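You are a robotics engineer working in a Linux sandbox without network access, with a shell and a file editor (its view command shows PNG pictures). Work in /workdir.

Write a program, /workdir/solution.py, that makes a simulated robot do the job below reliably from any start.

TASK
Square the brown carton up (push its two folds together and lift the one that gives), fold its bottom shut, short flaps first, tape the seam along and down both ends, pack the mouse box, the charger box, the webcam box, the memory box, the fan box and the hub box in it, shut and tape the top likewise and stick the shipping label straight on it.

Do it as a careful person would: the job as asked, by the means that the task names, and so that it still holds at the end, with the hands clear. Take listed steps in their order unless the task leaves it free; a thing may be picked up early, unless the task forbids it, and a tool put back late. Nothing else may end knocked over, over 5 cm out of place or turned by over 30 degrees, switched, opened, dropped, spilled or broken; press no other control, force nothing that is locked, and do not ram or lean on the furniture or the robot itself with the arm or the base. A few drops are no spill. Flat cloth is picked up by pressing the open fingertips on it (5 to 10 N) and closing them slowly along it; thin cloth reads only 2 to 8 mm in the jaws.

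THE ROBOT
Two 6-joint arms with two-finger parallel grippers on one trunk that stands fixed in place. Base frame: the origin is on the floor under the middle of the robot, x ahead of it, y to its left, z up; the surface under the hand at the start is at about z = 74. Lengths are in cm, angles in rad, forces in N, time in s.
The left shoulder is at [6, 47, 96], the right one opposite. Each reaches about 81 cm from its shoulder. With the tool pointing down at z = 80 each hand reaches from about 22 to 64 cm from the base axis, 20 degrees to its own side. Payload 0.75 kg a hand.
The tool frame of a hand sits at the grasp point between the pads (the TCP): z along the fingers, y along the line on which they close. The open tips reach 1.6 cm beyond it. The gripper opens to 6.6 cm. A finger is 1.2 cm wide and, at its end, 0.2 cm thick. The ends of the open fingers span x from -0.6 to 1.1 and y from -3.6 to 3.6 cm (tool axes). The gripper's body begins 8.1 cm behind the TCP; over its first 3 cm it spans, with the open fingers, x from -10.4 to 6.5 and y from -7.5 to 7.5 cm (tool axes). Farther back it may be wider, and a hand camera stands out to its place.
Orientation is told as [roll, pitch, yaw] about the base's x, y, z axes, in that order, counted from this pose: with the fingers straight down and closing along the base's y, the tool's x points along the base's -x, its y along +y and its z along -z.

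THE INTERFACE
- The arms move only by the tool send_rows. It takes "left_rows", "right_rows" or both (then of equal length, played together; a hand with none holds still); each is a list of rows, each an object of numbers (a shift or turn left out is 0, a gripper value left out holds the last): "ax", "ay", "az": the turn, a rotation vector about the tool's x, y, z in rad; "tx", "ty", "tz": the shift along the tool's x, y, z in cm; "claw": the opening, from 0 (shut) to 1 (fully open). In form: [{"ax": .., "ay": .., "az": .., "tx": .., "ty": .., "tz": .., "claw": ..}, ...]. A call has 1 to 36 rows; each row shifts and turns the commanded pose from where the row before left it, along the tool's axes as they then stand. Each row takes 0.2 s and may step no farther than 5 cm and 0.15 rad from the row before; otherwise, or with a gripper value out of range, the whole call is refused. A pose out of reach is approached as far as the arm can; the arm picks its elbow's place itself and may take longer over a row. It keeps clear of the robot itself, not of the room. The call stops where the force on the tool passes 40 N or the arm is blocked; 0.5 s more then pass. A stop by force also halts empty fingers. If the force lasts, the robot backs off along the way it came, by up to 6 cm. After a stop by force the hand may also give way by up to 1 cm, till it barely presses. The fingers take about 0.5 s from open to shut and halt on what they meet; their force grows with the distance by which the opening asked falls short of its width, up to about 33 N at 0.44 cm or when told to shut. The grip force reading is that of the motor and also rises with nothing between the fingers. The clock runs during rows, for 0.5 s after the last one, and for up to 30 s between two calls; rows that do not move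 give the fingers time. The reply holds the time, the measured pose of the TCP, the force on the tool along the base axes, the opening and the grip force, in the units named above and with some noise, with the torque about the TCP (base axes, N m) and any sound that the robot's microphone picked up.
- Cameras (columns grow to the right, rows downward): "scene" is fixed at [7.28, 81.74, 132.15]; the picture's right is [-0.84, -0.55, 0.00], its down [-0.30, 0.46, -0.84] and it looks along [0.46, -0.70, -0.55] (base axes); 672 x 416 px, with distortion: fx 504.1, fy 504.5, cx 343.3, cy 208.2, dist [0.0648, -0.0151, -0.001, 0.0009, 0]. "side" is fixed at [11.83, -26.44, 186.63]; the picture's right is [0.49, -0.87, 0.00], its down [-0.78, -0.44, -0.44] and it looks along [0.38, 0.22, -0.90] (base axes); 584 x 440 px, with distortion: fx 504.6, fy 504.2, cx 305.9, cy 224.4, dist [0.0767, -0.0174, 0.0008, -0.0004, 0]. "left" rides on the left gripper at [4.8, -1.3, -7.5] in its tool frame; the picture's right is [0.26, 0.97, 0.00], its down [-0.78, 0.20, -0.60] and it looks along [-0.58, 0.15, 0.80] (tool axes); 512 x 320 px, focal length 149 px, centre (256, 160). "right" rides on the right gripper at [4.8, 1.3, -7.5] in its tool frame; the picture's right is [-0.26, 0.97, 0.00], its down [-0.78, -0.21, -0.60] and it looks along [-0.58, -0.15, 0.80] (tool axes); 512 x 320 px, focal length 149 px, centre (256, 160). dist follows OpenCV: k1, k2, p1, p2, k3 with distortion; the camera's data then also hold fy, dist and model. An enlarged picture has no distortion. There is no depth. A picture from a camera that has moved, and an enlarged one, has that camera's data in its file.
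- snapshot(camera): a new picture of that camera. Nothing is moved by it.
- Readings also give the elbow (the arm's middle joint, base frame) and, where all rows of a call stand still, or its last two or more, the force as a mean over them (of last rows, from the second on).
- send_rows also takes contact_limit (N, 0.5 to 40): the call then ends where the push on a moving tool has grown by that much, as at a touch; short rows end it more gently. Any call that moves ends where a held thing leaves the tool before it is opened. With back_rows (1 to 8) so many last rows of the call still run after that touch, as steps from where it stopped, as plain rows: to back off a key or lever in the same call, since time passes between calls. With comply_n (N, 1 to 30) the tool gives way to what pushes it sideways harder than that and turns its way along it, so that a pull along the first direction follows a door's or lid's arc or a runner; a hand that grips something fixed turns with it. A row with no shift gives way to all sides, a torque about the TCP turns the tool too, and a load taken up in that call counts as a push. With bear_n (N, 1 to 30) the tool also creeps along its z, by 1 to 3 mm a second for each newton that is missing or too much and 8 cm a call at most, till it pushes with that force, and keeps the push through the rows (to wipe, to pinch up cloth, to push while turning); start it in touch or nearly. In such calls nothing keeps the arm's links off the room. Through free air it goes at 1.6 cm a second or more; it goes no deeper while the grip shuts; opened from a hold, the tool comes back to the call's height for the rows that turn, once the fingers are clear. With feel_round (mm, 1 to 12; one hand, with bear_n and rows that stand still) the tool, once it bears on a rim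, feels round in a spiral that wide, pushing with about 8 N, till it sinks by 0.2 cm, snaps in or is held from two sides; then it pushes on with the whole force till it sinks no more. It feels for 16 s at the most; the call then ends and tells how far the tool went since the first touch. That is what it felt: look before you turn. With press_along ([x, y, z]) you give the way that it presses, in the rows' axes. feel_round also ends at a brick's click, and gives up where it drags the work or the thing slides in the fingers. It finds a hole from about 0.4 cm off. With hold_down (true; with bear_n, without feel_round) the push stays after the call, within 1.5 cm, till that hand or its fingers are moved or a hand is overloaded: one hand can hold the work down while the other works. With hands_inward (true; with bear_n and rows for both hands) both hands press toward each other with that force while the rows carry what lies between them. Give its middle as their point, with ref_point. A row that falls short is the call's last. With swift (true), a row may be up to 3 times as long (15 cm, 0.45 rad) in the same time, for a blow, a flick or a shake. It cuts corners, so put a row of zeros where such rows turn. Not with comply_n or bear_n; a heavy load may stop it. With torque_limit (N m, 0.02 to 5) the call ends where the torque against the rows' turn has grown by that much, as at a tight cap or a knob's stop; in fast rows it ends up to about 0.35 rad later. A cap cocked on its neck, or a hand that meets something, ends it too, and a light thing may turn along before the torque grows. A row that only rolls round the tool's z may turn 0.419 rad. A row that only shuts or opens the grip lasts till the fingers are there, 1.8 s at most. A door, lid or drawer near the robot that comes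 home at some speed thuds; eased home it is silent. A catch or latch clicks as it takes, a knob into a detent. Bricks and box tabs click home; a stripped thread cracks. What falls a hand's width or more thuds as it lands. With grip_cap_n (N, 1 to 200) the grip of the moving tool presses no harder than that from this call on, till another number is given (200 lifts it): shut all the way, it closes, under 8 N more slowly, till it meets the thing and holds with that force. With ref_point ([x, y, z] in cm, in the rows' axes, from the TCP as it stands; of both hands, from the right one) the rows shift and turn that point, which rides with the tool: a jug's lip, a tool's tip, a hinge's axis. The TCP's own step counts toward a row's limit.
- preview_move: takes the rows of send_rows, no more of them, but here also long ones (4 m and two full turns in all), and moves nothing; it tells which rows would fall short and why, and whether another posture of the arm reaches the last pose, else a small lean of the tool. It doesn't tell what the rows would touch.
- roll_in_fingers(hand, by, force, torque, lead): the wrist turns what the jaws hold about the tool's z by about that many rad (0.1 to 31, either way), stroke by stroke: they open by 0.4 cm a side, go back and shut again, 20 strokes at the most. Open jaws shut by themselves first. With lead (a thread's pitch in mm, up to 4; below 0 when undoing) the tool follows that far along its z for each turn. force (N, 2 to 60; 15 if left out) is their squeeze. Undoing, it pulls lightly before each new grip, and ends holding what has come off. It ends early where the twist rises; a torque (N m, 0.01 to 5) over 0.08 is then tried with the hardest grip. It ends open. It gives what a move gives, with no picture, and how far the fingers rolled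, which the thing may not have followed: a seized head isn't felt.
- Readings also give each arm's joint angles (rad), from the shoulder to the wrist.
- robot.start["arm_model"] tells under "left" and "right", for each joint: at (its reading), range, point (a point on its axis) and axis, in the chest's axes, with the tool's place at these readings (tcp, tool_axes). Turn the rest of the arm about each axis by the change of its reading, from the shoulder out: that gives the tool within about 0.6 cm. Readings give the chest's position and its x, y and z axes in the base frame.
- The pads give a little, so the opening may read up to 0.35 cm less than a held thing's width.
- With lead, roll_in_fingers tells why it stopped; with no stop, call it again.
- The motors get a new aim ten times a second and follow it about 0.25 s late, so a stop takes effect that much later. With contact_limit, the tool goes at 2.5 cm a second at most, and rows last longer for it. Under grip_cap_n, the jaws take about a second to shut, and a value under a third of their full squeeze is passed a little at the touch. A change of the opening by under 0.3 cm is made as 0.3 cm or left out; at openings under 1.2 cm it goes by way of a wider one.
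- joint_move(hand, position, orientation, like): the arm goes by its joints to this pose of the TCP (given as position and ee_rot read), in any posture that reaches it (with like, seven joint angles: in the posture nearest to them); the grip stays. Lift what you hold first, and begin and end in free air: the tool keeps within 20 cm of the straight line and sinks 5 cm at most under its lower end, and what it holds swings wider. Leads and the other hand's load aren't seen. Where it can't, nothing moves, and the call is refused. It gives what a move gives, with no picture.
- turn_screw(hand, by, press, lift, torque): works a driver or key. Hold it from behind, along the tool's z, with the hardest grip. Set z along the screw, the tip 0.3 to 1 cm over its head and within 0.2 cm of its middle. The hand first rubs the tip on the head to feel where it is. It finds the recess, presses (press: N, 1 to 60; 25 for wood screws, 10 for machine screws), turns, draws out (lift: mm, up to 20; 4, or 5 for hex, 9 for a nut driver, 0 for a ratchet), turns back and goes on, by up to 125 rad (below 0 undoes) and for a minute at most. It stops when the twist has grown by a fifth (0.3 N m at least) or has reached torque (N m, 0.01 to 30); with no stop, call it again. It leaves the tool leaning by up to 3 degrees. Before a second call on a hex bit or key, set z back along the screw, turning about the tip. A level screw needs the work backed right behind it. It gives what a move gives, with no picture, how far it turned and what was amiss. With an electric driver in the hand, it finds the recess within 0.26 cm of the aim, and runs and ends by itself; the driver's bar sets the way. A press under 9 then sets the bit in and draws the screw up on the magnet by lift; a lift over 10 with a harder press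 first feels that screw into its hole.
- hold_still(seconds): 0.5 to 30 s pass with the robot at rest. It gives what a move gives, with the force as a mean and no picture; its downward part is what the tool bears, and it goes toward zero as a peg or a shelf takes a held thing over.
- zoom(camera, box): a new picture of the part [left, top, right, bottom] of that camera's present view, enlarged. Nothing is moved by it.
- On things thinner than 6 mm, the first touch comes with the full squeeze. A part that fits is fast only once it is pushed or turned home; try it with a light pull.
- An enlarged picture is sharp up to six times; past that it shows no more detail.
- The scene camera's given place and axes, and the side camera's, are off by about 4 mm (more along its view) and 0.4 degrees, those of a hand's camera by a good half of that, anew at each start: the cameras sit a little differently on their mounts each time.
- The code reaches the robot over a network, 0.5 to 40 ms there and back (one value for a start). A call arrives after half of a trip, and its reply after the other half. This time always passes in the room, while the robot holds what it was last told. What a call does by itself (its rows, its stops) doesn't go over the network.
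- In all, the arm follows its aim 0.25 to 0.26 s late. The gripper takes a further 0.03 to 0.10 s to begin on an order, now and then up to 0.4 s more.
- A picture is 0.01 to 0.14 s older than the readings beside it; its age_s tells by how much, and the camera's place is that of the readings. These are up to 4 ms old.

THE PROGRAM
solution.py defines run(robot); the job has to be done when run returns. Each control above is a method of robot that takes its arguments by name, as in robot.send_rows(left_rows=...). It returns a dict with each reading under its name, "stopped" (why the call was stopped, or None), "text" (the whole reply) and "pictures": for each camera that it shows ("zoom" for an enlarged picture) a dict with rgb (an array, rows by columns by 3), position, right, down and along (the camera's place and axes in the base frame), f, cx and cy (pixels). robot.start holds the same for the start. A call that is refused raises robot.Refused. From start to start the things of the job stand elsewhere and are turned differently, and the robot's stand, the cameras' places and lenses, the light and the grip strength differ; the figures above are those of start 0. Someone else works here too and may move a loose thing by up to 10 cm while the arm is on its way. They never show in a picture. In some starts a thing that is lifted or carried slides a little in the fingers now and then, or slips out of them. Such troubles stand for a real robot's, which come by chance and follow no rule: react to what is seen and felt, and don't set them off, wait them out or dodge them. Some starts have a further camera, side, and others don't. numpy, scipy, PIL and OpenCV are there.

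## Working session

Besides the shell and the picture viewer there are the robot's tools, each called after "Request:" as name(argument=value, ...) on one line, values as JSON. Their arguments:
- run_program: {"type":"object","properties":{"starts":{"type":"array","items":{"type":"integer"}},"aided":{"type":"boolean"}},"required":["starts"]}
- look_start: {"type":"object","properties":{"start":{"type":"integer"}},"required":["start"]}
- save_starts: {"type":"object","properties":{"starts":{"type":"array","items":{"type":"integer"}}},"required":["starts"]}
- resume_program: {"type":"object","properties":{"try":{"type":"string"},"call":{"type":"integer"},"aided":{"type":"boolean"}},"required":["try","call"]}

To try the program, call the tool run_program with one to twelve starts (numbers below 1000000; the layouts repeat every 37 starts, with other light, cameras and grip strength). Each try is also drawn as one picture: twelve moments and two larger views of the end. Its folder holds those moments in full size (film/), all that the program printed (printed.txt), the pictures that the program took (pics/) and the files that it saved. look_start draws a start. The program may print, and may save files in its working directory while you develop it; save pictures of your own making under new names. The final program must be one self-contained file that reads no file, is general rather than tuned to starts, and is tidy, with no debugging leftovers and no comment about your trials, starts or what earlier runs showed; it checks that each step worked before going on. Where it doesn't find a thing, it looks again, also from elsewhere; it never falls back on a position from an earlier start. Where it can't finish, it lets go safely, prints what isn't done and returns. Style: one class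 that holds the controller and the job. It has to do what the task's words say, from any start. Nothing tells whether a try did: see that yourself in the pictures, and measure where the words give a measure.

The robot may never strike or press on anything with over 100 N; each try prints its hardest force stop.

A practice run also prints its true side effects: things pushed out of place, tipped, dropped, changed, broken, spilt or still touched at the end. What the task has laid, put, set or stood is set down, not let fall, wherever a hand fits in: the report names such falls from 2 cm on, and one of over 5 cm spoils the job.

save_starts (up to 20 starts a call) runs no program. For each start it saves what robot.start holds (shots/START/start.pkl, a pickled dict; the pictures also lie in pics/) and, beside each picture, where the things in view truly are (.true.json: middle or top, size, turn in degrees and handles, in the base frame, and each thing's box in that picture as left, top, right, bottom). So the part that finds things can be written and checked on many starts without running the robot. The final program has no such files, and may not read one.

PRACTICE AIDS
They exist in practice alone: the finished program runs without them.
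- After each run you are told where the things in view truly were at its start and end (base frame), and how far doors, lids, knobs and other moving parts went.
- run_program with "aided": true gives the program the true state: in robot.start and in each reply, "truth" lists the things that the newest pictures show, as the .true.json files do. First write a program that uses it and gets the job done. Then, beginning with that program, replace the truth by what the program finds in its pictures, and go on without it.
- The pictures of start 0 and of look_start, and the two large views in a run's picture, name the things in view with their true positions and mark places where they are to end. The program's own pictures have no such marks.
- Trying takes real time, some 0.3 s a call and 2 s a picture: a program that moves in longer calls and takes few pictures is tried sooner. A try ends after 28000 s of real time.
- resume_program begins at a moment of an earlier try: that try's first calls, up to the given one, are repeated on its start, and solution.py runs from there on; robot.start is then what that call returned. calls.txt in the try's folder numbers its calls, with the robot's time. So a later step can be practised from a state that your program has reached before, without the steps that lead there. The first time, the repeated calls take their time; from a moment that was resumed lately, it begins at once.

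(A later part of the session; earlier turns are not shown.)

```bash
cd /workdir; cat p/g_job.py | head -520
```

```text
    # ------------------------------------------------------------ the boxes

    def lay_out_work(self):
        """Chooses the places where the carton is opened, stood up, taped and packed, clear of the tape gun.

        If the gun lies too far left for the arm to hold it out over the carton, it is to move over a little.
        """
        gun, feeder = self.things['gun'], solids_of(self.things['feeder'])
        solids = solids_of(gun)
        edge = corners(solids)[..., 1].max()
        shift = np.clip(edge + 16, 0, min(3.8, gap_between(lattice(solids, 1), feeder) - 1)) if edge > -14.5 else 0
        self.gun_home, edge = shifted(gun.pose, -shift * ACROSS), edge - shift
        hand_edge = hand_points(compose(self.gun_home, AT_HANDLE), ROUND_HANDLE)[:, 1].max()
        self.stand_place = vec(38.3, max(0, edge + 16), 0)
        self.tape_place = vec(37.6, max(-6, edge + 10, hand_edge + 9.6), 0)
        self.packing_place = vec(37.5, np.clip(edge + 24, 6, 9.5), 0)
        for y in max(9, edge + 31) + np.arange(10):
            self.flat_place = vec(44.3, y, TABLE), turn(UP * np.radians(-100))
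            hand = hand_points(compose(self.flat_place, at_fold(-1, 28.5, .1, .55)), FULL_OPENING)
            if gap_between(hand + shift * ACROSS, solids) > 1:
                break

    def work_room(self):
        """The room that the carton and the left hand need."""
        y = self.flat_place[0][1]
        return np.array([block((0, -90, 70), (110, max(27, y + 16), 99)), block((0, 0, 77), (110, y + 19, 99)),
                         block((28, 0, 78), (44, 47, 99))])

    def room_for(self, hand, pose, opening, others, spare=.8):
        """How much room the hand has at a box, up to 1 cm; below zero if it cannot get there with reach to spare."""
        farther = shifted(pose, spare * unit(pose[0] - SHOULDER[hand]))
        if self.leeway(hand, [shifted(pose, 8 * UP), shifted(farther, 8 * UP), farther, pose])[0] < .18:
            return -1
        points = hand_points(pose, opening)
        way_up = np.vstack([points + rise * UP for rise in (0, 3, 6)])
        return min(1, gap_between(way_up, np.vstack([PLATFORM, others])),
                   points[-len(BODY_POINTS):, 2].min() - TABLE - .5)

    def best_grasp(self, hand, name):
        """The cost, the pose in the box's axes and the opening of the best way to take a box."""
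        item, size, others, best = self.things[name], BOXES[name], self.solids(name), (9, None, None)
        for lean, flip in itertools.product(LEANS, range(4)):
            if awkwardness(lean) >= best[0]:
                break
            for shift in {0, -np.sign(lean[0]) * (size[flip % 2] / 2 - 1.6)}:
                way = gripping(size, flip, .5, shift, *lean)
                room = self.room_for(hand, compose(item.pose, way[0]), way[1], others) if way else -1
                cost = awkwardness(lean) + .02 * abs(shift) + 2 * (1 - room)
                if room > .1 and cost < best[0]:
                    best = cost, *way
        return best

    def packing_grasp(self, name, things):
        """The box's pose, turned so that it can be taken for packing, and how it is taken; None if it cannot."""
        plan, size, names = PACKING[name], BOXES[name], list(PACKING)
        grasp, opening = gripping(size, 2, plan.lift, plan.shift)
        later = names[names.index(name) + 1:] + ['carton']
        others = np.vstack([solids_of(item) for other, item in things.items() if other in later])
        poses = [compose(things[name].pose, (0 * UP, turn(UP * SQUARE * flip)))
                 for flip in range(0, 4, 1 if size[0] == size[1] else 2)]
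        rooms = [self.room_for(LEFT, compose(pose, grasp), opening, others) for pose in poses]
        return (poses[np.argmax(rooms)], grasp, opening) if max(rooms) > .4 else None

    def in_the_way(self, name, things):
        points = lattice(solids_of(things[name]), 2)
        return gap_between(points, self.work_room()) < 0 or not self.packing_grasp(name, things)

    def free_places(self, name):
        """Poses on the table where the box is out of the way and can be taken for packing."""
        size, found = BOXES[name], []
        others = np.vstack([self.solids(name), grown(self.work_room(), -.7)])
        places = grid(vec(46, 52.5, TABLE + size[2] / 2), 13.5, 22.5, 1.5).reshape(-1, 3)
        off_wood = np.clip(places[:, 1] + 6 - self.wood_end, 0, 6) * (3 if name == 'charger' else .3)
        for yaw in np.radians(np.arange(0, 180, 30)):
            points = lattice(solids_of(thing(name, 0 * UP, yaw)), 2.5)
            gaps = distances((places[:, None] + points).reshape(-1, 3), others).min(0).reshape(len(places), -1).min(1)
            costs = np.abs(gaps - 2.8) + np.interp(places[:, 1], (30, 54, 64, 75), (1, 0, 0, 3)) + off_wood
            found += [(cost, place, yaw) for cost, gap, place in zip(costs, gaps, places) if gap > 1.5]
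        rest = {other: item for other, item in self.things.items() if other != name}
        settled = [other for other in BOXES if other in rest and not self.in_the_way(other, rest)]
        for _, place, yaw in sorted(found, key=lambda entry: entry[0]):
            things = {**rest, name: thing(name, place, yaw)}
            if all(self.packing_grasp(other, things) for other in [name] + settled):
                yield from ((place, turn(UP * angle)) for angle in (yaw, yaw + np.pi))

    def handover_places(self, name):
        """Poses on top of the flat carton where the left hand can take over a box from the right one."""
        carton = self.things['carton'].pose
        places = [compose(carton, (vec(u, v, 1.15 + BOXES[name][2] / 2), np.eye(3)))[0] for u in range(0, 17, 2)
                  for v in (-4, 0, 4)]
        for place in sorted(places, key=lambda place: norm(place[:2] - (40, 4))):
            yield from ((place, turn(UP * yaw)) for yaw in np.radians(np.arange(0, 360, 30)))

    def take_box(self, hand, name, grasp, opening):
        frame = self.close_in(hand, name, grasp, opening, 3)
        if self.room_for(hand, compose(frame, grasp), opening, self.solids(name), 0) < -.1:
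            raise RuntimeError(f'there is no room for the fingers at the {name} box')
        self.move({hand: [grasp]}, 6, frame)
        if norm(self.lag(hand)) > 1.2:
            raise RuntimeError(f'the fingers do not get round the {name} box')
        self.grip(hand, 0)
        place, axes = compose(inverse(self.at(hand)), frame)
        across = np.abs(axes[1, :2]).argmax()
        if not BOXES[name][across] - .55 < self.width(hand) < opening - .3:
            raise RuntimeError(f'the {name} box is not in the fingers')
        self.things[name].pose, self.taken_from = compose(self.at(hand), (place * (1, 0, 1), axes)), frame
        self.hold(hand, name, 1.)
        self.move({hand: [shifted(self.aim(hand), 7 * UP)]}, 12)
        if self.width(hand) < BOXES[name][across] + .2:
            flush = turn(np.cross(axes[:, across], ACROSS * np.sign(axes[1, across]))) @ axes
            self.things[name].pose = compose(self.at(hand), (place * (1, 0, 1), flush))
            self.hold(hand, name, 1.)

    def set_box_down(self, hand):
        """Sets the held box down out of the way, or within the reach of the left hand; else back where it lay."""
        name = self.arm[hand].held
        opening, others = min(FULL_OPENING, self.width(hand) + 1.5), self.solids(name)
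        places = self.free_places(name) if hand == LEFT else self.handover_places(name)
        roomy = (place for place in places if self.room_for(hand, self.holding(hand, place), opening, others) > .3)
        place = next(roomy, self.taken_from)
        pose = self.holding(hand, place)
        self.approach(hand, [shifted(pose, 8 * UP), pose])
        self.lower_box(hand, pose)
        self.release(hand, opening)
        self.things[name].pose = place
        self.move({hand: [shifted(pose, 7 * UP)]}, 12)
        self.find(name, [hand])

    def lower_box(self, hand, pose):
        """One that has swung down in the fingers touches early, and is laid over on the end that it touches with."""
        if self.lower(hand, shifted(pose, 2 * UP)):
            self.settle(hand, within=.3)
        else:
            back = -np.copysign(1, self.arm[hand].grasp[0][0]) * unit(at_height(pose[1][:, 0], 0))
            rise = self.aim(hand)[0][2] - pose[0][2]
            self.move({hand: [shifted(pose, rise * mix(UP, back, angle)) for angle in (.3, .6, .9)]}, 3)
        self.move({hand: [pose]}, 4)

    def lay_flat(self, name):
        """Pushes over a box that stands on edge, to the side where there is more room, or the gun onto its plate."""
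        (place, axes), others = self.things[name].pose, self.solids(name)
        solids, way = solids_of(self.things[name]), -unit(at_height(axes[:, 2], 0))
        ways = sorted((way, -way), key=lambda way: -gap_between(at_height(place + 5 * way, TABLE + 1)[None], others))
        if name == 'gun':
            place, solids, ways = place + axes @ ROLL, placed(TAPE_ROLL, (place, axes)), [way]
        ends = corners(solids).reshape(-1, 3)
        height, behind = np.ptp(ends[:, 2]), np.ptp(ends @ way) / 2 + 1.5
        beyond = max(2.5, height / 2)
        for way, lean, hand, flip in itertools.product(ways, (0, .3, .6), HANDS, (1, -1)):
            fingers = mix(-UP, unit(at_height(place - SHOULDER[hand], 0)), lean), flip * np.cross(way, UP)
            run = [fingertips(at_height(place + along * way, TABLE + rise), *fingers) for along, rise in
                   ((-behind, height + 4), (-behind, .72 * height), (beyond, height), (beyond, height + 5))]
            if all(self.room_for(hand, pose, 0, others) > .3 for pose in run[1:3]):
                self.approach(hand, run, opening=0)
                self.settle(hand)
                self.move({hand: run[1:]}, 4)
                self.find_fallen(name, hand)
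                break
        if upset(self.things[name]):
            raise RuntimeError(f'the {name} cannot be laid flat')

    def move_box(self, names):
        """Moves the one of these boxes that is easiest to take; if they are hemmed in, the box nearest to them."""
        points = np.vstack([lattice(solids_of(self.things[name]), 2) for name in names])
        gaps = {name: gap_between(points, solids_of(item)) for name, item in self.things.items() if name in BOXES}
        neighbours = [[name] for name in sorted(gaps, key=gaps.get) if name not in names and gaps[name] < 6]
        for choice, hand in itertools.product([names] + neighbours, HANDS):
            name, (_, grasp, opening) = min(((name, self.best_grasp(hand, name)) for name in choice),
                                            key=lambda entry: entry[1][0])
            if grasp:
                self.park(*(other for other in HANDS if other != hand))
                self.take_box(hand, name, grasp, opening)
                return self.set_box_down(hand)
        raise RuntimeError(f'neither hand can take the {names[0]} box')

    def make_room(self):
        for _ in range(2 * len(BOXES)):
            names = [name for name in BOXES if self.in_the_way(name, self.things)]
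            if not names:
                return self.slide_gun_home()
            self.move_box(names)
        raise RuntimeError('the boxes are still in the way')

    def in_carton(self, name):
        place = compose(inverse(self.things['carton'].pose), self.things[name].pose)[0]
        return (np.abs(place) < (HALF_LENGTH, HALF_WIDTH, SHORT_HINGE - 1)).all()

    def pack(self, name):
        """Sets a box down in the carton. One that has fallen in is set down anew if the fingers can get at it."""
        plan = PACKING[name]
        self.park(RIGHT)
        if self.in_carton(name) and (upset(self.things[name]) or not self.best_grasp(LEFT, name)[1]):
            del self.things[name]
            return
        for _ in BOXES:
            if way := self.packing_grasp(name, self.things):
                break
            self.move_box([name])
        else:
            raise RuntimeError(f'the {name} box cannot be taken for packing')
        self.things[name].pose, grasp, opening = way
        self.take_box(LEFT, name, grasp, opening)
        carton, planned = self.things['carton'].pose, compose(packed(name), grasp)
        height = CARRYING_HEIGHT - carton[0][2]
        over = lifted(shifted(planned, plan.aside * ACROSS), height)
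        entry = vec(over[0][0] / 2, 19, height), over[1]
        self.approach(LEFT, [entry, over, planned], carton)
        carton = self.find('carton', [LEFT]).pose
        self.move({LEFT: [over]}, 15, carton)
        self.gauge(LEFT, vec(.7, .05, .7, .02, .15, .02))
        slid = self.arm[LEFT].grasp[0] - inverse(grasp)[0]
        if norm(slid) > 1.2 or norm(turn_of(self.arm[LEFT].grasp[1] @ grasp[1])) > .2:
            raise RuntimeError(f'the {name} box has slid in the fingers')
        goal = shifted(planned, -planned[1] @ slid)
        above = shifted(goal, (5.6 if plan.aside else 4) * UP)
        self.lower_into_carton(shifted(above, plan.aside * ACROSS))
        self.settle(LEFT, within=.15)
        self.move({LEFT: [above]}, 4, carton)
        self.lower_into_carton(goal)
        self.release(LEFT, self.width(LEFT) + .9)
        lying = plan.place + (FLOOR + BOXES[name][2] / 2) * UP, turn(UP * heading(plan.way))
        self.things[name].pose = compose(carton, lying)
        if name == 'webcam':
            carton = self.nudge_to_wall(goal, carton)
        self.move({LEFT: [lifted(goal, height)]}, 10, carton)
        self.check_packed(name)
        del self.things[name]
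        self.move({LEFT: [entry]}, 15, carton)

    def lower_into_carton(self, pose):
        if not self.lower(LEFT, compose(self.things['carton'].pose, pose)):
            raise RuntimeError(f'the {self.arm[LEFT].held} box does not go down into the carton')

    def nudge_to_wall(self, let_go, carton):
        """Pushes the box that was just let go up to the left wall, which leaves room for a long one beside it."""
        along = (let_go[0] + TIP * let_go[1][:, 2])[0]
        over, beside, pushed = ((vec(along, across, FLOOR + height) - TIP * let_go[1][:, 2], let_go[1])
                                for across, height in ((0, 7), (0, 3.4), (3.2, 3.4)))
        self.move({LEFT: [shifted(let_go, 4 * UP), over]}, 10, carton)
        self.grip(LEFT, 0)
        carton = self.find('carton', [LEFT]).pose
        self.move({LEFT: [over]}, 10, carton)
        self.settle(LEFT)
        self.move({LEFT: [beside, pushed, shifted(pushed, -ACROSS), over]}, 4, carton)
        return carton

    def check_packed(self, name):
        item = self.things[name]
        views = self.look(item.pose[0], 9, [LEFT])
        colour = max(search(item, [view], [evidence(view, item, self.solids(name))], 2, [0])[1] for view in views)
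        if colour < .2 and not self.spot(name, item, views):
            raise RuntimeError(f'the {name} box does not lie at its place in the carton')

    # ------------------------------------------------------------ squaring the carton up

    def touch(self, hand, frames):
        """A pose of the fingertips on the flat carton that they can keep while it slides through these poses."""
        middle, along = (0, range(-8, 3, 2)) if hand == LEFT else (22, range(20, 25, 2))
        for u, v in sorted(itertools.product(along, range(-10, 11, 2)), key=lambda at: np.hypot(at[0] - middle, at[1])):
            for lean in 0, .1:
                pose = fingertips(vec(u, v, 1.1), mix(-UP, SIDE[hand] * AHEAD, lean), -ACROSS)
                run = [compose(frame, shifted(pose, rise * UP)) for frame in frames for rise in (5, 0)]
                if min(place[0] for place, _ in run) > min(31, frames[0][0][0]) and self.posture(hand, run) is not None:
                    return pose
        return None

    def drag_carton(self):
        """Slides the flat carton, under the fingertips, to where both hands have room at its folds."""
        for _ in range(5):
            start, end = self.things['carton'].pose, self.flat_place
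            askew = norm(turn_of(start[1] @ end[1].T)) > .08
            if norm(start[0] - end[0]) < 1.5 and not askew:
                return
            between = start[0] + (end[0] - start[0]) * ACROSS, start[1]
            ways = [(HANDS, [between, end]), (HANDS, [(start[0], end[1])]),
                    ([LEFT], [between, (end[0] - 5 * AHEAD, start[1])])]
            for hands, frames in ways if askew else [([LEFT], [between, (end[0], start[1])])]:
                touches = {hand: self.touch(hand, [start] + frames) for hand in hands}
                if all(touches.values()):
                    break
            else:
                raise RuntimeError('the flat carton is out of reach')

            def at(rise, *frames):
                return {hand: [compose(frame, shifted(pose, rise * UP)) for frame in frames]
                        for hand, pose in touches.items()}

            start = self.hover('carton', {hand: [shifted(pose, 5 * UP), pose] for hand, pose in touches.items()}, 3)
            self.move(at(1.5, start), 10)
            self.move(at(-.7, start), 3)
            self.move(at(-.7, *frames), 4)
            self.move(at(5, frames[-1]), 4)
            self.things['carton'].pose = frames[-1]
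            self.find('carton', hands)
        raise RuntimeError('the flat carton does not come along')

    def break_open(self):
        """Pushes the two folds together and lifts the right one, then brings the carton nearer to the right arm."""
        runs = {LEFT: [at_fold(1, -12.5, 7, .35), at_fold(1, -11, .2, .35)],
                RIGHT: [at_fold(-1, 28.5, 7, .55), at_fold(-1, 28.5, .1, .55), under_wall(75)]}
        frame = self.hover('carton', runs, FULL_OPENING)
        self.move({LEFT: [at_fold(1, -12.5, 1, .35)], RIGHT: [at_fold(-1, 28.5, 1, .55)]}, 8, frame)
        self.settle(*HANDS)
        self.move({LEFT: [at_fold(1, -12.3, .3, .35), at_fold(1, -11.2, .35, .35)],
                   RIGHT: [at_fold(-1, 28.1, .4, .55), at_fold(-1, 26.1, .45, .55)]}, 2, frame)
        lift = [at_fold(-1, 25.2, 1.8, .55), at_fold(-1, 24.4, 3.6, .6), under_wall(18, 15.5, 2.2)]
        self.move({RIGHT: lift}, 2, frame)
        rise = (25, 15, 1.9), (35, 14.5, 1.3), (45, 14, .9), (55, 14, .6), (65, 14, .6), (78, 14, .6)
        backing = (.5, .35), (.75, .35), (1.2, .35), (1.7, .35), (1.85, .47), (2, .7)
        self.move({LEFT: [at_fold(1, -11, *step) for step in backing],
                   RIGHT: [under_wall(*step) for step in rise]}, 4, frame)
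        frame = shifted(frame, min(0, self.stand_place[1] + 11 - frame[0][1]) * ACROSS)
        self.move({LEFT: [at_fold(1, -11, *backing[-1])], RIGHT: [under_wall(*rise[-1])]}, 4, frame)
        self.wait(3)
        self.move({RIGHT: [under_wall(angle, 14) for angle in (60, 45, 30, 21)]}, 5, frame)
        self.move({LEFT: [at_fold(1, -14, 5, .6), at_fold(1, -16, 14, .5)]}, 10, frame)
        carton = self.things['carton']
        carton.pose, carton.angles[0] = frame, min(carton.angles[0], np.radians(58))
        if self.find('carton', HANDS, [0]).angles[0] > np.radians(78):
            raise RuntimeError('neither fold gives')

    def bend_past_square(self, push):
        """Pins the lying carton down, and holds its wall at this angle till the creases have set."""
        frame = self.hover('carton', {LEFT: [pinning(8, 3.6), pinning(0)]}, 0)
        self.move({LEFT: [pinning(4, 2.5), pinning(2, .6)]}, 8, frame)
        self.settle(LEFT, within=.3)
        self.move({LEFT: [pinning(1.3), pinning(-.2)]}, 3, frame)
        angles = np.linspace(80 - np.degrees(self.things['carton'].angles[0]), push, 16)
        sweep = [under_wall(angles[0], 18)] + [under_wall(angle) for angle in angles]
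        self.approach(RIGHT, sweep, frame, FULL_OPENING)
        self.move({RIGHT: sweep}, 8, frame)
        self.wait(10)
        self.move({RIGHT: [under_wall(angle) for angle in np.linspace(push, 60, 10)]}, 8, frame)
        self.move({LEFT: [pinning(2), pinning(6, 3.6), pinning(20, 3.6)],
                   RIGHT: [under_wall(55, radius) for radius in (14, 17, 22)]}, 8, frame)
        self.things['carton'].angles[0] = 0

    def square_up(self):
        if self.things['carton'].angles[0] > np.radians(78):
            self.drag_carton()
        self.break_open()
        push = 142.
        for _ in range(5):
            self.bend_past_square(push)
            carton = self.find('carton', [RIGHT], [0])
            if carton.angles[0] < np.radians(2.5):
                place, axes = compose(carton.pose, lying_middle(carton.angles[0]))
                self.things['carton'] = thing('tube', place, 0, carton.angles, axes)
                return
            if carton.angles[0] > np.radians(20):
                break
            push += min(np.degrees(carton.angles[0]), 6)
        raise RuntimeError('the carton does not stay square')

    # ------------------------------------------------------------ folding

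    def pinch(self, hand):
        """Takes the tube by the flap of its left wall."""
        side = SIDE[hand]
        frame = self.hover('carton', {hand: [pinching(side, 5.5), pinching(side)]}, 5)
        self.move({hand: [pinching(side, 3)]}, 10, frame)
        self.settle(hand)
        self.move({hand: [pinching(side)]}, 6, frame)
        self.grip_flap(hand)

    def grip_flap(self, hand):
        self.grip(hand, 0)
        if not .1 < self.width(hand) < .6:
            raise RuntimeError('the flap is not in the fingers')
        self.hold(hand, 'carton')

    def let_go_of_flap(self, hand):
        self.release(hand, 4.6)
        self.move({hand: [compose(self.aim(hand), (-6 * UP, np.eye(3)))]}, 10)

    def carry_tube(self, hand, poses):
        self.move({hand: [compose(pose, pinching(SIDE[hand])) for pose in poses[:-1]]}, 8)
        self.move({hand: [compose(poses[-1], pinching(SIDE[hand]))]}, 4)

    def stand_up(self):
        self.park(LEFT)
        self.pinch(RIGHT)
        place, axes = self.things['carton'].pose
        standing = self.stand_place + (TABLE + REST_HEIGHT['tube'] + .1) * UP, turn(-UP * SQUARE)
        halfway = at_height((place + standing[0]) / 2, 92), axes @ turn(-.5 * AHEAD)
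        self.carry_tube(RIGHT, [(place + 4 * UP, axes), halfway, shifted(standing, 4 * UP), standing])
        self.let_go_of_flap(RIGHT)
        self.things['carton'].pose = shifted(standing, -.1 * UP)
        self.find('carton', [RIGHT], [0])

    def fold_short_flap(self, hand):
        """Bends a short flap of the tube in, so far that it stays shut, while the other hand holds the tube."""
        side, index = SIDE[hand], 2 if hand == LEFT else 1
        out = -side * AHEAD
        start = shifted(at_short_corner(side, 0, 6.8, 6.55), 1.5 * out)
        for push in 161, 165, 168:
            sweep = [at_short_corner(side, *step) for step in ((50, 6.3), (70, 5.5), (90,), (115,), (135,), (push,))]
            frame = self.things['carton'].pose
            self.approach(hand, [shifted(start, 6 * UP + 1.5 * out), start] + sweep, frame, 0)
            self.move({hand: [start]}, 12, frame)
            self.settle(hand)
            self.move({hand: [at_short_corner(side, angle, 6.8, 6.55) for angle in (0, 25)]}, 3, frame)
            self.move({hand: sweep}, 8, frame)
            self.wait(16)
            self.move({hand: [at_short_corner(side, *step) for step in ((120,), (90,), (40,), (15, 12))]}, 10, frame)
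            self.things['carton'].angles[index] = np.radians(87)
            if self.find('carton', [hand], [0, index]).angles[index] > np.radians(82):
                return
        raise RuntimeError('a short flap does not stay down')

    def fold_bottom_short_flaps(self):
        self.pinch(RIGHT)
        self.fold_short_flap(LEFT)
        self.let_go_of_flap(RIGHT)
        self.park(RIGHT)
        self.pinch(LEFT)
        self.fold_short_flap(RIGHT)
        self.park(RIGHT)
        place = self.things['carton'].pose[0]
        poses = [(place + 1.5 * UP, turn(UP * np.radians(yaw))) for yaw in (-90, -60, -30, 0)]
        end = at_height(self.tape_place, TABLE + REST_HEIGHT['tube']), poses[-1][1]
        self.carry_tube(LEFT, poses + [shifted(end, 1.5 * UP), end])
        self.let_go_of_flap(LEFT)
        self.things['carton'].pose = self.carton_home = end
        self.find('carton', [LEFT], [0])

    def close_long_flaps(self):
        """Folds the long flaps down from both sides; the left hand stays across the seam."""
        runs = {}
        for hand, side in SIDE.items():
            if self.things['carton'].angles[3:].max() < -.5:
                runs[hand] = [shifted(at_long_edge(side, -90), 3 * side * ACROSS + rise * UP) for rise in (9, 0)]
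                runs[hand] += [at_long_edge(side, angle) for angle in range(-90, 1, 15)]
            else:
                runs[hand] = [shifted(folding_long_flap(side, 0), vec(0, out * side, rise))
                              for out, rise in ((4, 8), (1.5, .5))]
            runs[hand] += [folding_long_flap(side, angle) for angle in (5, 15, 30, 45, 60, 75, 90)]
        frame = self.hover('carton', runs, 0)
        self.move({hand: run[1:2] for hand, run in runs.items()}, 10, frame)
        self.settle(*HANDS)
        self.move({hand: run[2:] for hand, run in runs.items()}, 4.5, frame)
        self.things['carton'].angles[1:] = SQUARE
        frame = self.find('carton', HANDS).pose
        self.move({RIGHT: runs[RIGHT][-1:]}, 3, frame)
        self.move({LEFT: [behind_long_flap(1, 90, radius, -.3) for radius in (7.2, 9.2)]}, 3, frame)
        self.move({LEFT: [behind_long_flap(1, 90, 9.2, down) for down in (.3, 2.3)],
                   RIGHT: [behind_long_flap(-1, 90, radius, down) for radius, down in ((4.3, -.6), (3, -2))]}, 3, frame)
        self.move({RIGHT: [behind_long_flap(-1, 90, -7.5, -8)]}, 15, frame)
        if not self.tape_on_seam:
            self.check_seam()

    def check_seam(self):
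        """Makes sure that the right hand sees the dark line where the long flaps meet."""
        place, axes = self.find('carton', [RIGHT], [0]).pose
        points = place + grid(LID * UP, 9.5, 4, .1)[:, ::10] @ axes.T
        for view in self.look(place + LID * UP, 16, [RIGHT], fixed=False):
            seen = in_sight(view, points.reshape(-1, 3)).reshape(points.shape[:2]).all(0)
            shades = sample(view.shades.mean(2), project(view, points))
            darkness = cv2.morphologyEx(shades, cv2.MORPH_BLACKHAT, np.ones((15, 1), 'u1')).max(0)
            if seen.any() and np.median(darkness[seen]) < .1:
                raise RuntimeError('the long flaps do not shut')

    def clamp_and_turn(self, start, end, height):
        """Takes the carton between the fingertips of both hands and tips it a quarter turn toward the robot."""
        def both(*steps):
            return {hand: [clamping(side, *step) for step in steps] for hand, side in SIDE.items()}

        self.move(both((start, SQUARE, 2.5), (start, SQUARE, 1)))
        self.settle(*HANDS)
        self.move(both((start, SQUARE, -.6)), 3)
        self.move(both((at_height(start, height), SQUARE, -.6), (at_height(end, height), 0, -.6)), 8)
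        self.move(both((end, 0, -.6)), 5)
        self.move(both((end, 0, 2)), 4)

    def turn_over(self):
        grip, crate = vec(2, 0, .7), at_height(self.packing_place, TABLE + REST_HEIGHT['crate'])
        steps = (grip + 10 * UP, SQUARE, 5), (grip, SQUARE, 0), (grip, 0, 0)
        runs = {hand: [clamping(side, *step) for step in steps] for hand, side in SIDE.items()}
        frame, self.carton_home = self.hover('carton', runs, 5.3), None
        halfway = at_height(crate - 2.5 * AHEAD, 87.2)
        self.clamp_and_turn(compose(frame, (grip, np.eye(3)))[0], halfway, 95)
        again = halfway + 3.9 * AHEAD
        self.move({hand: [clamping(side, again + rise * UP, roll, 2.5) for roll, rise in ((0, 3), (SQUARE, 3))]
                   for hand, side in SIDE.items()})
        end = crate + vec(-2, 0, 3.3)
        self.clamp_and_turn(again, end, 92)
        self.move({hand: [clamping(side, end + 16 * UP, 0, 8)] for hand, side in SIDE.items()})
        self.things['carton'] = thing('crate', crate, 0, np.zeros(5))
        self.carton_home, self.tape_on_seam = self.things['carton'].pose, False
        self.find('carton', HANDS)

    def bend_flaps(self, pose_at, angles, seconds, leave):
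        """Bends two opposite flaps of the open carton with both hands, and holds them till they have set."""
        runs = {hand: [shifted(pose_at(side, angles[0]), 7 * UP)] + [pose_at(side, angle) for angle in angles]
                for hand, side in SIDE.items()}
        frame = self.hover('carton', runs, 0)
        self.move({hand: run[1:2] for hand, run in runs.items()}, 12, frame)
        self.settle(*HANDS)
        self.move({hand: run[2:] for hand, run in runs.items()}, 6, frame)
        self.wait(seconds)
        self.move({hand: [pose_at(side, angle) for angle in leave] + [shifted(pose_at(side, leave[-1] * .75), 8 * UP)]
                   for hand, side in SIDE.items()}, 8, frame)

    def spread_long_flaps(self):
        self.bend_flaps(inside_long_flap, np.linspace(15, -150, 12), 4, (-110, -85, -60))
        self.things['carton'].angles[3:] = -SQUARE
        if self.find('carton', HANDS, [3, 4]).angles[3:].max() > np.radians(-70):
            raise RuntimeError('a long flap does not stay out')

    def fold_top_short_flaps(self):
        for push in 150, 154:
            self.bend_flaps(at_short_middle, np.linspace(-15, push, 9), 18, (85, 60))
            self.things['carton'].angles[1:3] = np.radians(87)
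            if self.find('carton', HANDS, [1, 2]).angles[1:3].min() > np.radians(82):
                return
        raise RuntimeError('a short flap does not stay down')

    def shove_to_tape_place(self):
        self.park(RIGHT)
        frame = self.hover('carton', {LEFT: [shifted(shoving(12), 12 * UP), shoving(12), shoving(-10)]}, FULL_OPENING)
```

```bash
cd /workdir; sed -n 520,920p p/g_job.py
```

```text
        frame = self.hover('carton', {LEFT: [shifted(shoving(12), 12 * UP), shoving(12), shoving(-10)]}, FULL_OPENING)
        end = vec(frame[0][0], self.tape_place[1], frame[0][2]), np.eye(3)
        self.move({LEFT: [shoving(12), shoving(1)]}, 10, frame)
        self.settle(LEFT)
        self.move({LEFT: [compose(frame, shoving(0)), compose(end, shoving(0))]}, 4)
        self.move({LEFT: [shoving(12), shifted(shoving(12), 12 * UP)]}, 10, end)
        self.things['carton'].pose, self.carton_home = end, (at_height(self.tape_place, end[0][2]), end[1])
        self.find('carton', [LEFT])

    # ------------------------------------------------------------ tape and label

    def hanging_place(self):
        return compose((self.tape_place + vec(0, -20, 93), np.eye(3)), rolling(9, 0, 10))

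    def rearing_way(self, homes, order):
        """The way of the held gun up from its place (order 1) or down to it (-1).

        It is the one that has most room and does not overtax the shoulder, at the first place that has any.
        """
        others, at_handle = np.vstack([PLATFORM, self.solids('gun')]), inverse(self.arm[RIGHT].grasp)
        points = np.vstack([lattice(shape('gun', ())[0], 3), hand_points(at_handle, 2)])

        def way_along(home, swing, length, angle):
            """From that swing on, it swings no more than the wrist needs."""
            way, pull = [home], -length * mix(AHEAD, ACROSS, angle)
            for share, rise in (.2, 0), (.4, 0), (.6, 0), (.8, 0), (1, 0), (1, 4), (1, 9):
                for swing in np.arange(swing, 2, .1):
                    pose = compose(home, reared(share * pull + rise * UP, 1.1 * share + .015 * rise, swing))
                    if backward(RIGHT, compose(pose, at_handle), self.error[RIGHT], margin=.1) is not None:
                        break
                way.append(pose)
            return way + [self.hanging_place()]

        def merit(way):
            tools = [compose(pose, at_handle) for pose in way]
            if not self.track(RIGHT, filled(tools[::order]), self.arm[RIGHT].wish):
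                return -99
            levers = [norm((np.array([place - WRIST_TO_TOOL * axes[:, 2], place]) - SHOULDER[RIGHT])[:, :2])
                      for place, axes in tools]
            room = min(gap_between(place + points @ axes.T, others) for place, axes in filled(way)[2:])
            return min(room, 2) - .3 * max(0, np.max(np.dot(levers, (1.53, .85))) - 125)

        for home in homes:
            pulls = itertools.product((0, -.15, -.3), (14, 18, 22, 26, 30), (0, .15, -.15, .3, .45))
            way = max((way_along(home, *pull) for pull in pulls), key=merit)
            if merit(way) > -99:
                return way[::order]
        raise RuntimeError('there is no way for the tape gun')

    def grip_gun(self, load):
        left_at = self.things['gun'].pose
        frame = self.close_in(RIGHT, 'gun', AT_HANDLE, ROUND_HANDLE, 5)
        if norm(frame[0] - left_at[0]) > 2.5:
            self.gun_home = frame
        self.move({RIGHT: [AT_HANDLE]}, 6, frame)
        self.settle(RIGHT, within=.3)
        self.grip(RIGHT, 0)
        self.handle_width = self.width(RIGHT)
        if abs(self.handle_width - 2.1) > .3:
            raise RuntimeError('the tape gun is not in the fingers')
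        self.hold(RIGHT, 'gun', load)

    def let_go_of_gun(self, pose):
        self.release(RIGHT, ROUND_HANDLE)
        self.things['gun'].pose = pose
        self.move({RIGHT: [shifted(self.aim(RIGHT), 12 * UP)]})
        self.find('gun', [RIGHT])

    def slide_gun_home(self):
        """Lines the gun up behind its place and slides it there."""
        for _ in range(3):
            if apart(self.things['gun'].pose, self.gun_home) < 1:
                return
            self.grip_gun(0)
            (place, axes), (home, home_axes) = self.things['gun'].pose, self.gun_home
            lined_up = turn(UP * (heading(home_axes[:, 0]) - heading(axes[:, 0]))) @ axes
            way = [(vec(x, home[1], place[2]), lined_up) for x in (min(place[0], home[0]), home[0])]
            self.move_gun(way + [self.gun_home], 4)
            self.let_go_of_gun(self.gun_home)
        if apart(self.things['gun'].pose, self.gun_home) > 2:
            raise RuntimeError('the tape gun does not come to its place')

    def take_gun(self):
        """Takes the gun by its handle and rears it up, so that it hangs from the fingers."""
        self.grip_gun(4.4)
        self.move_gun(self.rearing_way([self.things['gun'].pose], 1)[1:], 8)

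    def move_gun(self, poses, speed, frame=(np.zeros(3), np.eye(3))):
        self.move({RIGHT: [self.holding(RIGHT, pose) for pose in poses]}, speed, frame)

    def gauge_gun(self, side=-1):
        """Looks how the gun sits.

        It has twisted away from the end that it last pressed on, by as much as the jaws have opened.
        """
        arm = self.arm[RIGHT]
        twist = np.interp(self.width(RIGHT) - self.handle_width, (0, .23, .45, .7, 1.1),
                          np.radians((0, 10, 17, 24, 32)))
        arm.grasp = compose((0 * UP, turn(UP * (-side * twist - heading(-arm.grasp[1][:, 0])))), arm.grasp)
        self.things['gun'].pose = compose(self.at(RIGHT), arm.grasp)
        self.gauge(RIGHT, vec(1, .15, .5, .04, .12, .04))

    def put_gun_back(self):
        """Lays the gun down at its place, or a little short of that if it has slid too far in the fingers."""
        self.move_gun([self.hanging_place()], 10)
        self.gauge_gun()
        way = self.rearing_way([compose(self.gun_home, (-short * AHEAD, np.eye(3))) for short in (0, 2, 4)], -1)
        self.move_gun(way, 8)
        self.let_go_of_gun(way[-1])

    def roll(self, speed, *steps):
        """Moves the hanging gun along the seam, as little askew as the wrist allows."""
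        frame = self.things['carton'].pose
        for skew in np.arange(.05, .5, .02):
            tools = [self.holding(RIGHT, compose(frame, rolling(*step, skew))) for step in steps]
            margin = np.interp(skew, (.05, .09, .2), (.13, .07, .03))
            to_spare = backward(RIGHT, tools[-1], self.error[RIGHT], self.arm[RIGHT].wish, margin) is not None
            if to_spare and self.track(RIGHT, filled([self.aim(RIGHT)] + tools)[1:], self.arm[RIGHT].wish):
                break
        self.move({RIGHT: tools}, speed)

    def roller_height(self):
        return compose(self.things['gun'].pose, (ROLLER, np.eye(3)))[0][2] - self.things['carton'].pose[0][2] - LID

    def feel_roller(self):
        """While the roller bears on the lid, learns how far the gun has slid through the fingers."""
        arm = self.arm[RIGHT]
        arm.grasp = compose(arm.grasp, ((self.roller_height() - 1.2) * AHEAD, np.eye(3)))

    def tape_end(self, side, tilt, torque):
        """Rolls the tape up the far end (side 1) or down the near one.

        A straight grip gives way before the roller presses enough, so the hand turns on till the handle jams in it.
        """
        heights = [-4.6, -1.25] if side > 0 else [-1.25, -4.85]
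        self.roll(6, (13.3 * side, -3.3 - .8 * side, tilt))
        self.settle(RIGHT, within=.35)
        free, inward = self.aim(RIGHT), -side * self.things['carton'].pose[1][:, 0]
        rest, twist = self.reading['right_torque'][1], 0
        self.move({RIGHT: [shifted(free, 1.4 * inward)]}, 5)
        for _ in range(3):
            rise = (self.aim(RIGHT)[0] - free[0]) * UP
            while (lacking := torque - side * (rest - self.reading['right_torque'][1])) > .06:
                twist += np.clip(.2 * lacking, .035, .15)
                if twist > .65:
                    raise RuntimeError('the roller finds no hold on the end of the carton')
                pressed = shifted(free, rise + (1.4 + twist) * inward)
                self.move({RIGHT: [compose(pressed, (0 * UP, turn(UP * side * twist)))]}, 5)
            self.gauge_gun(side)
            for height in heights:
                way = height - self.roller_height()
                self.move({RIGHT: [shifted(self.aim(RIGHT), (way + np.clip(way, -.2, .2)) * UP)]}, 1.2)
            if len(re.findall(r'\brip\b', self.reading['text'])) >= 2:
                break
            heights, torque = [height + .2 * np.sign(height + 2.5) for height in heights], torque + .1
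        self.move({RIGHT: [lifted(free, self.aim(RIGHT)[0][2] + 2.5 - side)]}, 6)
        self.gauge_gun(side)

    def check_tape(self):
        """Makes sure that the seam and both ends are more orange than the card beside them.

        The tape glares in some views, so the best view of each place counts.
        """
        frame, solids = self.things['carton'].pose, self.solids()
        path = [((side * 11.4, 0, LID - down), side * AHEAD) for side in (1, -1) for down in (1.2, 2.7, 4.3)]
        path += [((along, 0, LID + .1), UP) for along in np.linspace(-9, 9, 11)]
        middles, normals = np.transpose(path, (1, 0, 2)) @ frame[1].T
        points = frame[0] + middles[:, None] + np.outer((-1.2, 1.2, -5, 5), frame[1][:, 1])
        self.park(LEFT)
        far, near = ([(side * out, across, LID + rise) for out in (23, 19) for across in (-8, -12, -16)
                      for rise in (4, 8, 12, 16)]
                     for side in (1, -1))
        above = [(along, across, LID + rise) for rise in (16, 20) for across in (-13, -9) for along in (0, -5)]
        views = [view for eyes, point, radius in ((far, points[1], 8), (above, points[11], 13), (near, points[4], 8))
                 for view in self.peer(RIGHT, frame[0] + np.dot(eyes, frame[1].T), point.mean(0), radius)]
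        self.park(RIGHT)
        excess = np.full(len(path), -9.)
        for view in views + self.look(frame[0] + LID * UP, 14):
            seen = in_sight(view, (points + .3 * normals[:, None]).reshape(-1, 3), solids).reshape(-1, 4)
            seen &= (unit(view.pose[0] - points) * normals[:, None]).sum(2) > .2
            saturation = np.ma.array(sample(balanced(view)[1], project(view, points)), mask=~seen)
            excess = np.maximum(excess, (saturation[:, :2].mean(1) - saturation[:, 2:].mean(1)).filled(-9))
        far_end, near_end, seam = excess[1:3].max(), excess[4:6].max(), np.median(excess[6:])
        if min(excess[excess > -9].min(initial=1), far_end, near_end, seam) < .05:
            raise RuntimeError('the tape does not run all along the seam and down both ends')

    def run_tape(self):
        """Runs the tape up the far end, along the seam and down the near end."""
        self.roll(10, (13.3, 3, 10))
        self.gauge_gun()
        self.find('carton')
        self.tape_end(1, 8, 1.1)
        self.roll(5, (13, 3, 10), (10, 3, 10))
        for height in .5, -.3:
            self.roll(2.5, (10, height, 10))
            self.feel_roller()
        self.roll(3, (10, -.6, 10), (5, -.6, 10))
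        self.tape_on_seam, frame = True, self.find('carton').pose
        self.move({LEFT: [leaning(1, vec(-2, across, LID + rise))
                          for across, rise in ((-1.3, 1.5), (5.5, 1.5), (5.5, -2))]}, 7, frame)
        self.roll(4, (-10.7, -.6, 10))
        self.feel_roller()
        self.roll(3, (-11, 1.5, 10), (-14, 1.5, 15))
        self.roll(8, (-14, .5, 35))
        self.tape_end(-1, 60, .87)
        self.roll(6, (-16, -2, 40), (-17, 9, 20))
        self.tape_cut = True
        self.move({LEFT: [leaning(1, vec(-2, 16, LID + 8))]}, 15, frame)
        self.move_gun([shifted(rolling(-8, 12, -40), -16 * ACROSS)], 15, frame)

    def tape_seam(self):
        if not self.tape_cut:
            self.close_long_flaps()
            self.take_gun()
            self.run_tape()
            self.put_gun_back()
        self.slide_gun_home()
        self.find('carton')
        self.tape_cut = False
        self.check_tape()

    def take_label(self):
        """Takes the label by its free end and draws it off, with the hand swung so that it can go on to the carton."""
        feeder = self.things['feeder'].pose
        onward = compose(inverse(feeder), self.things['carton'].pose)

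        def way(swing):
            laying = [compose(onward, at_label(point, swing)) for point in LAYING]
            return [at_label(point, swing) for point in PEELING] + laying

        def merit(swing):
            run = [compose(feeder, pose) for pose in way(swing)]
            room = gap_between(hand_points(run[1], 3), np.vstack([PLATFORM, self.solids('feeder')]))
            return min(1.5, room) + min(1, 4 * min(self.leeway(RIGHT, run)))

        self.park(LEFT)
        swing = max((-.5, .5, -.25, .25, -.75, .75, 0), key=merit)
        peel = way(swing)[:len(PEELING)]
        feeder = self.hover('feeder', {RIGHT: way(swing)}, 3)
        self.move({RIGHT: peel[1:2]}, 10, feeder)
        self.settle(RIGHT)
        self.move({RIGHT: peel[2:3]}, 5, feeder)
        self.settle(RIGHT, within=.15)
        self.grip(RIGHT, 0)
        self.label_swing = swing
        self.move({RIGHT: peel[3:]}, 3, feeder)

    def peel_label(self):
        if self.label_swing is None:
            self.take_label()
        left_behind = self.spot('feeder', self.things['feeder'], self.look(self.things['feeder'].pose[0], 12))
        if left_behind and left_behind.colour > .45:
            self.label_swing = None
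            raise RuntimeError('the label is still on its feeder')

    def lay_label(self):
        """Lays the label beside the tape from its far edge on; the left hand holds it while the right one lets go."""
        frame = self.find('carton').pose
        lay = [at_label(point, self.label_swing) for point in LAYING]
        hold = [leaning(1, LABEL_EDGE + vec(-2.5, 1, rise), .7) for rise in (7, 2, -.8)]
        direct = filled([self.aim(RIGHT)] + [compose(frame, pose) for pose in lay])
        if not self.track(RIGHT, direct, self.arm[RIGHT].wish):
            self.approach(RIGHT, lay, frame)
        self.move({RIGHT: lay[:2]}, 10, frame)
        self.settle(RIGHT, within=.15)
        self.move({RIGHT: lay[2:]}, 3, frame)
        self.approach(LEFT, hold, frame, 0)
        self.move({LEFT: hold[1:]}, 5, frame)
        self.grip(RIGHT, 1.3)
        self.move({RIGHT: [shifted(lay[-1], way) for way in (vec(-3, 0, .3), vec(-5, 0, 8))]}, 4, frame)
        self.move({LEFT: hold[:1]}, 8, frame)
        self.park(LEFT)

    def press_label(self):
        dabs = [fingertips(LABEL_EDGE + vec(along, 0, rise), mix(-UP, AHEAD, .5), -AHEAD)
                for along in np.linspace(-.7, -10.7, 9) for rise in (1, -.5, 1)]
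        frame = self.hover('carton', {RIGHT: [shifted(dabs[0], 4 * UP)] + dabs}, 4)
        self.move({RIGHT: dabs[:1]}, 8, frame)
        self.move({RIGHT: dabs[1:]}, 3, frame)
        self.move({RIGHT: [shifted(dabs[-1], 6 * UP)]}, 8, frame)
        place, axes = compose(self.find('carton').pose, (LABEL_EDGE - LABEL[0] / 2 * AHEAD, np.eye(3)))
        eyes = [place + (along, across, rise) for rise in (18, 22) for across in (-7, -3) for along in (0, -5)]
        views = self.peer(RIGHT, eyes, place, 11)
        self.park(RIGHT)
        label = self.spot('label', thing('label', place, axes=axes), views + self.look(place, 11))
        if not label or norm(turn_of(label.pose[1] @ axes.T)) > .15:
            raise RuntimeError('the label does not lie straight on the carton')

    # ------------------------------------------------------------ the whole job

    def steps(self):
        return [('find the things', self.survey),
                ('make room', self.make_room),
                ('square the carton up', self.square_up),
                ('stand it up', self.stand_up),
                ('fold the short bottom flaps', self.fold_bottom_short_flaps),
                ('shut and tape the bottom', self.tape_seam),
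                ('turn the carton over', self.turn_over),
                ('spread its long flaps', self.spread_long_flaps),
                *((f'pack the {name} box', functools.partial(self.pack, name)) for name in PACKING),
                ('fold the short top flaps', self.fold_top_short_flaps),
                ('push the carton to the tape gun', self.shove_to_tape_place),
                ('shut and tape the top', self.tape_seam),
                ('peel the label off', self.peel_label),
                ('lay it on the carton', self.lay_label),
                ('press it down', self.press_label),
                ('take the hands away', functools.partial(self.park, *HANDS))]

    def back_off(self, hand):
        """Stops pressing on what the hand may touch, and draws it back: along its fingers if it can, then upward."""
        if norm(self.lag(hand)) > .6:
            self.move({hand: [shifted(self.aim(hand), min(2 * norm(self.lag(hand)), 4) * unit(self.lag(hand)))]}, 6)
        for rise in 0, 4:
            pose = self.aim(hand)
            for way in rise * UP - 5 * pose[1][:, 2], 3 * UP - 3 * pose[1][:, 2], 5 * UP:
                if self.track(hand, straight(pose, shifted(pose, way), 4), self.arm[hand].wish):
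                    self.move({hand: [shifted(pose, way)]}, 6)
                    break

    def free_hand(self, hand):
        """Puts down what the hand holds, or looks where it has fallen, and draws the hand back."""
        name, width = self.arm[hand].held, self.width(hand)
        if name == 'gun' and width > 1.5:
            self.back_off(hand)
            return self.put_gun_back()
        if name in BOXES and width > 1.5:
            self.back_off(hand)
            return self.set_box_down(hand)
        if name == 'carton' and width > .1:
            lowest = corners(solids_of(self.things[name]))[..., 2].min()
            self.move({hand: [shifted(self.aim(hand), (TABLE - lowest) * UP)]}, 4)
        if name or width > .1:
            self.release(hand, min(FULL_OPENING, width + 1.5))
        self.back_off(hand)
        if name not in (None, 'carton'):
            self.find_fallen(name, hand)

    def fetch_carton(self):
        """Slides a carton that has been pushed aside back to its place, if one of its flaps can be taken."""
        carton, home = self.things['carton'], self.carton_home
        others = np.vstack([TABLE_TOP, PLATFORM, self.solids('carton')])
        for lean, index, hand, flip in itertools.product((0, .45, -.45, .85, -.85), range(1, 5), HANDS, (1, -1)):
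            clear, grasp = (round_flap(index, carton.angles, lean, flip, back) for back in (6, 0))
            run = [clear, grasp] + [compose(inverse(carton.pose), compose(home, pose)) for pose in (grasp, clear)]
            poses = [compose(carton.pose, pose) for pose in run]
            points = np.array([hand_points(pose, 3) for pose in poses])
            room = min(gap_between(np.vstack(points), others), gap_between(np.vstack(points[:2]), solids_of(carton)))
            if room > .6 and self.posture(hand, poses) is not None:
                frame = self.hover('carton', {hand: run}, 3)
                self.move({hand: [grasp]}, 4, frame)
                self.grip_flap(hand)
                self.move({hand: [self.holding(hand, home)]}, 4)
                self.let_go_of_flap(hand)
                self.find('carton', [hand], [index])
                return self.park(hand)

    def recover(self):
        """Takes the hands away and looks at the carton anew; long flaps that are not taped have sprung up."""
        for hand in LEFT, RIGHT:
            self.free_hand(hand)
        self.park(*HANDS)
        if not self.gun_home:
            return
        carton = self.things['carton']
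        if not self.tape_on_seam:
            carton.angles[3:] = np.minimum(carton.angles[3:], .7)
        loose = [0] if carton.kind == 'lying' else () if self.tape_on_seam else range(1, 5)
        place, axes = self.find('carton', loose=loose).pose
        if self.carton_home and (norm(place - self.carton_home[0]) > 2.5 or not -.06 < heading(axes[:, 0]) < .09):
            self.fetch_carton()
        for name in [name for name, item in self.things.items() if upset(item) and not self.in_carton(name)]:
            self.lay_flat(name)
        self.slide_gun_home()
        self.park(RIGHT)

    def attempt(self, *actions):
        """Whether the actions went through."""
        try:
            for action in actions:
                action()
        except Exception as trouble:
            print('Trouble:', trouble)
            return False
        return True

    def work(self):
        steps = self.steps()
        for done, (_, step) in enumerate(steps):
            if not self.attempt(step) and not any(self.attempt(self.recover, step) for _ in range(RETRIES)):
                self.attempt(self.recover)
                return print('Not done:', '; '.join(title for title, _ in steps[done:]))


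def run(robot):
    Packer(robot).work()
```

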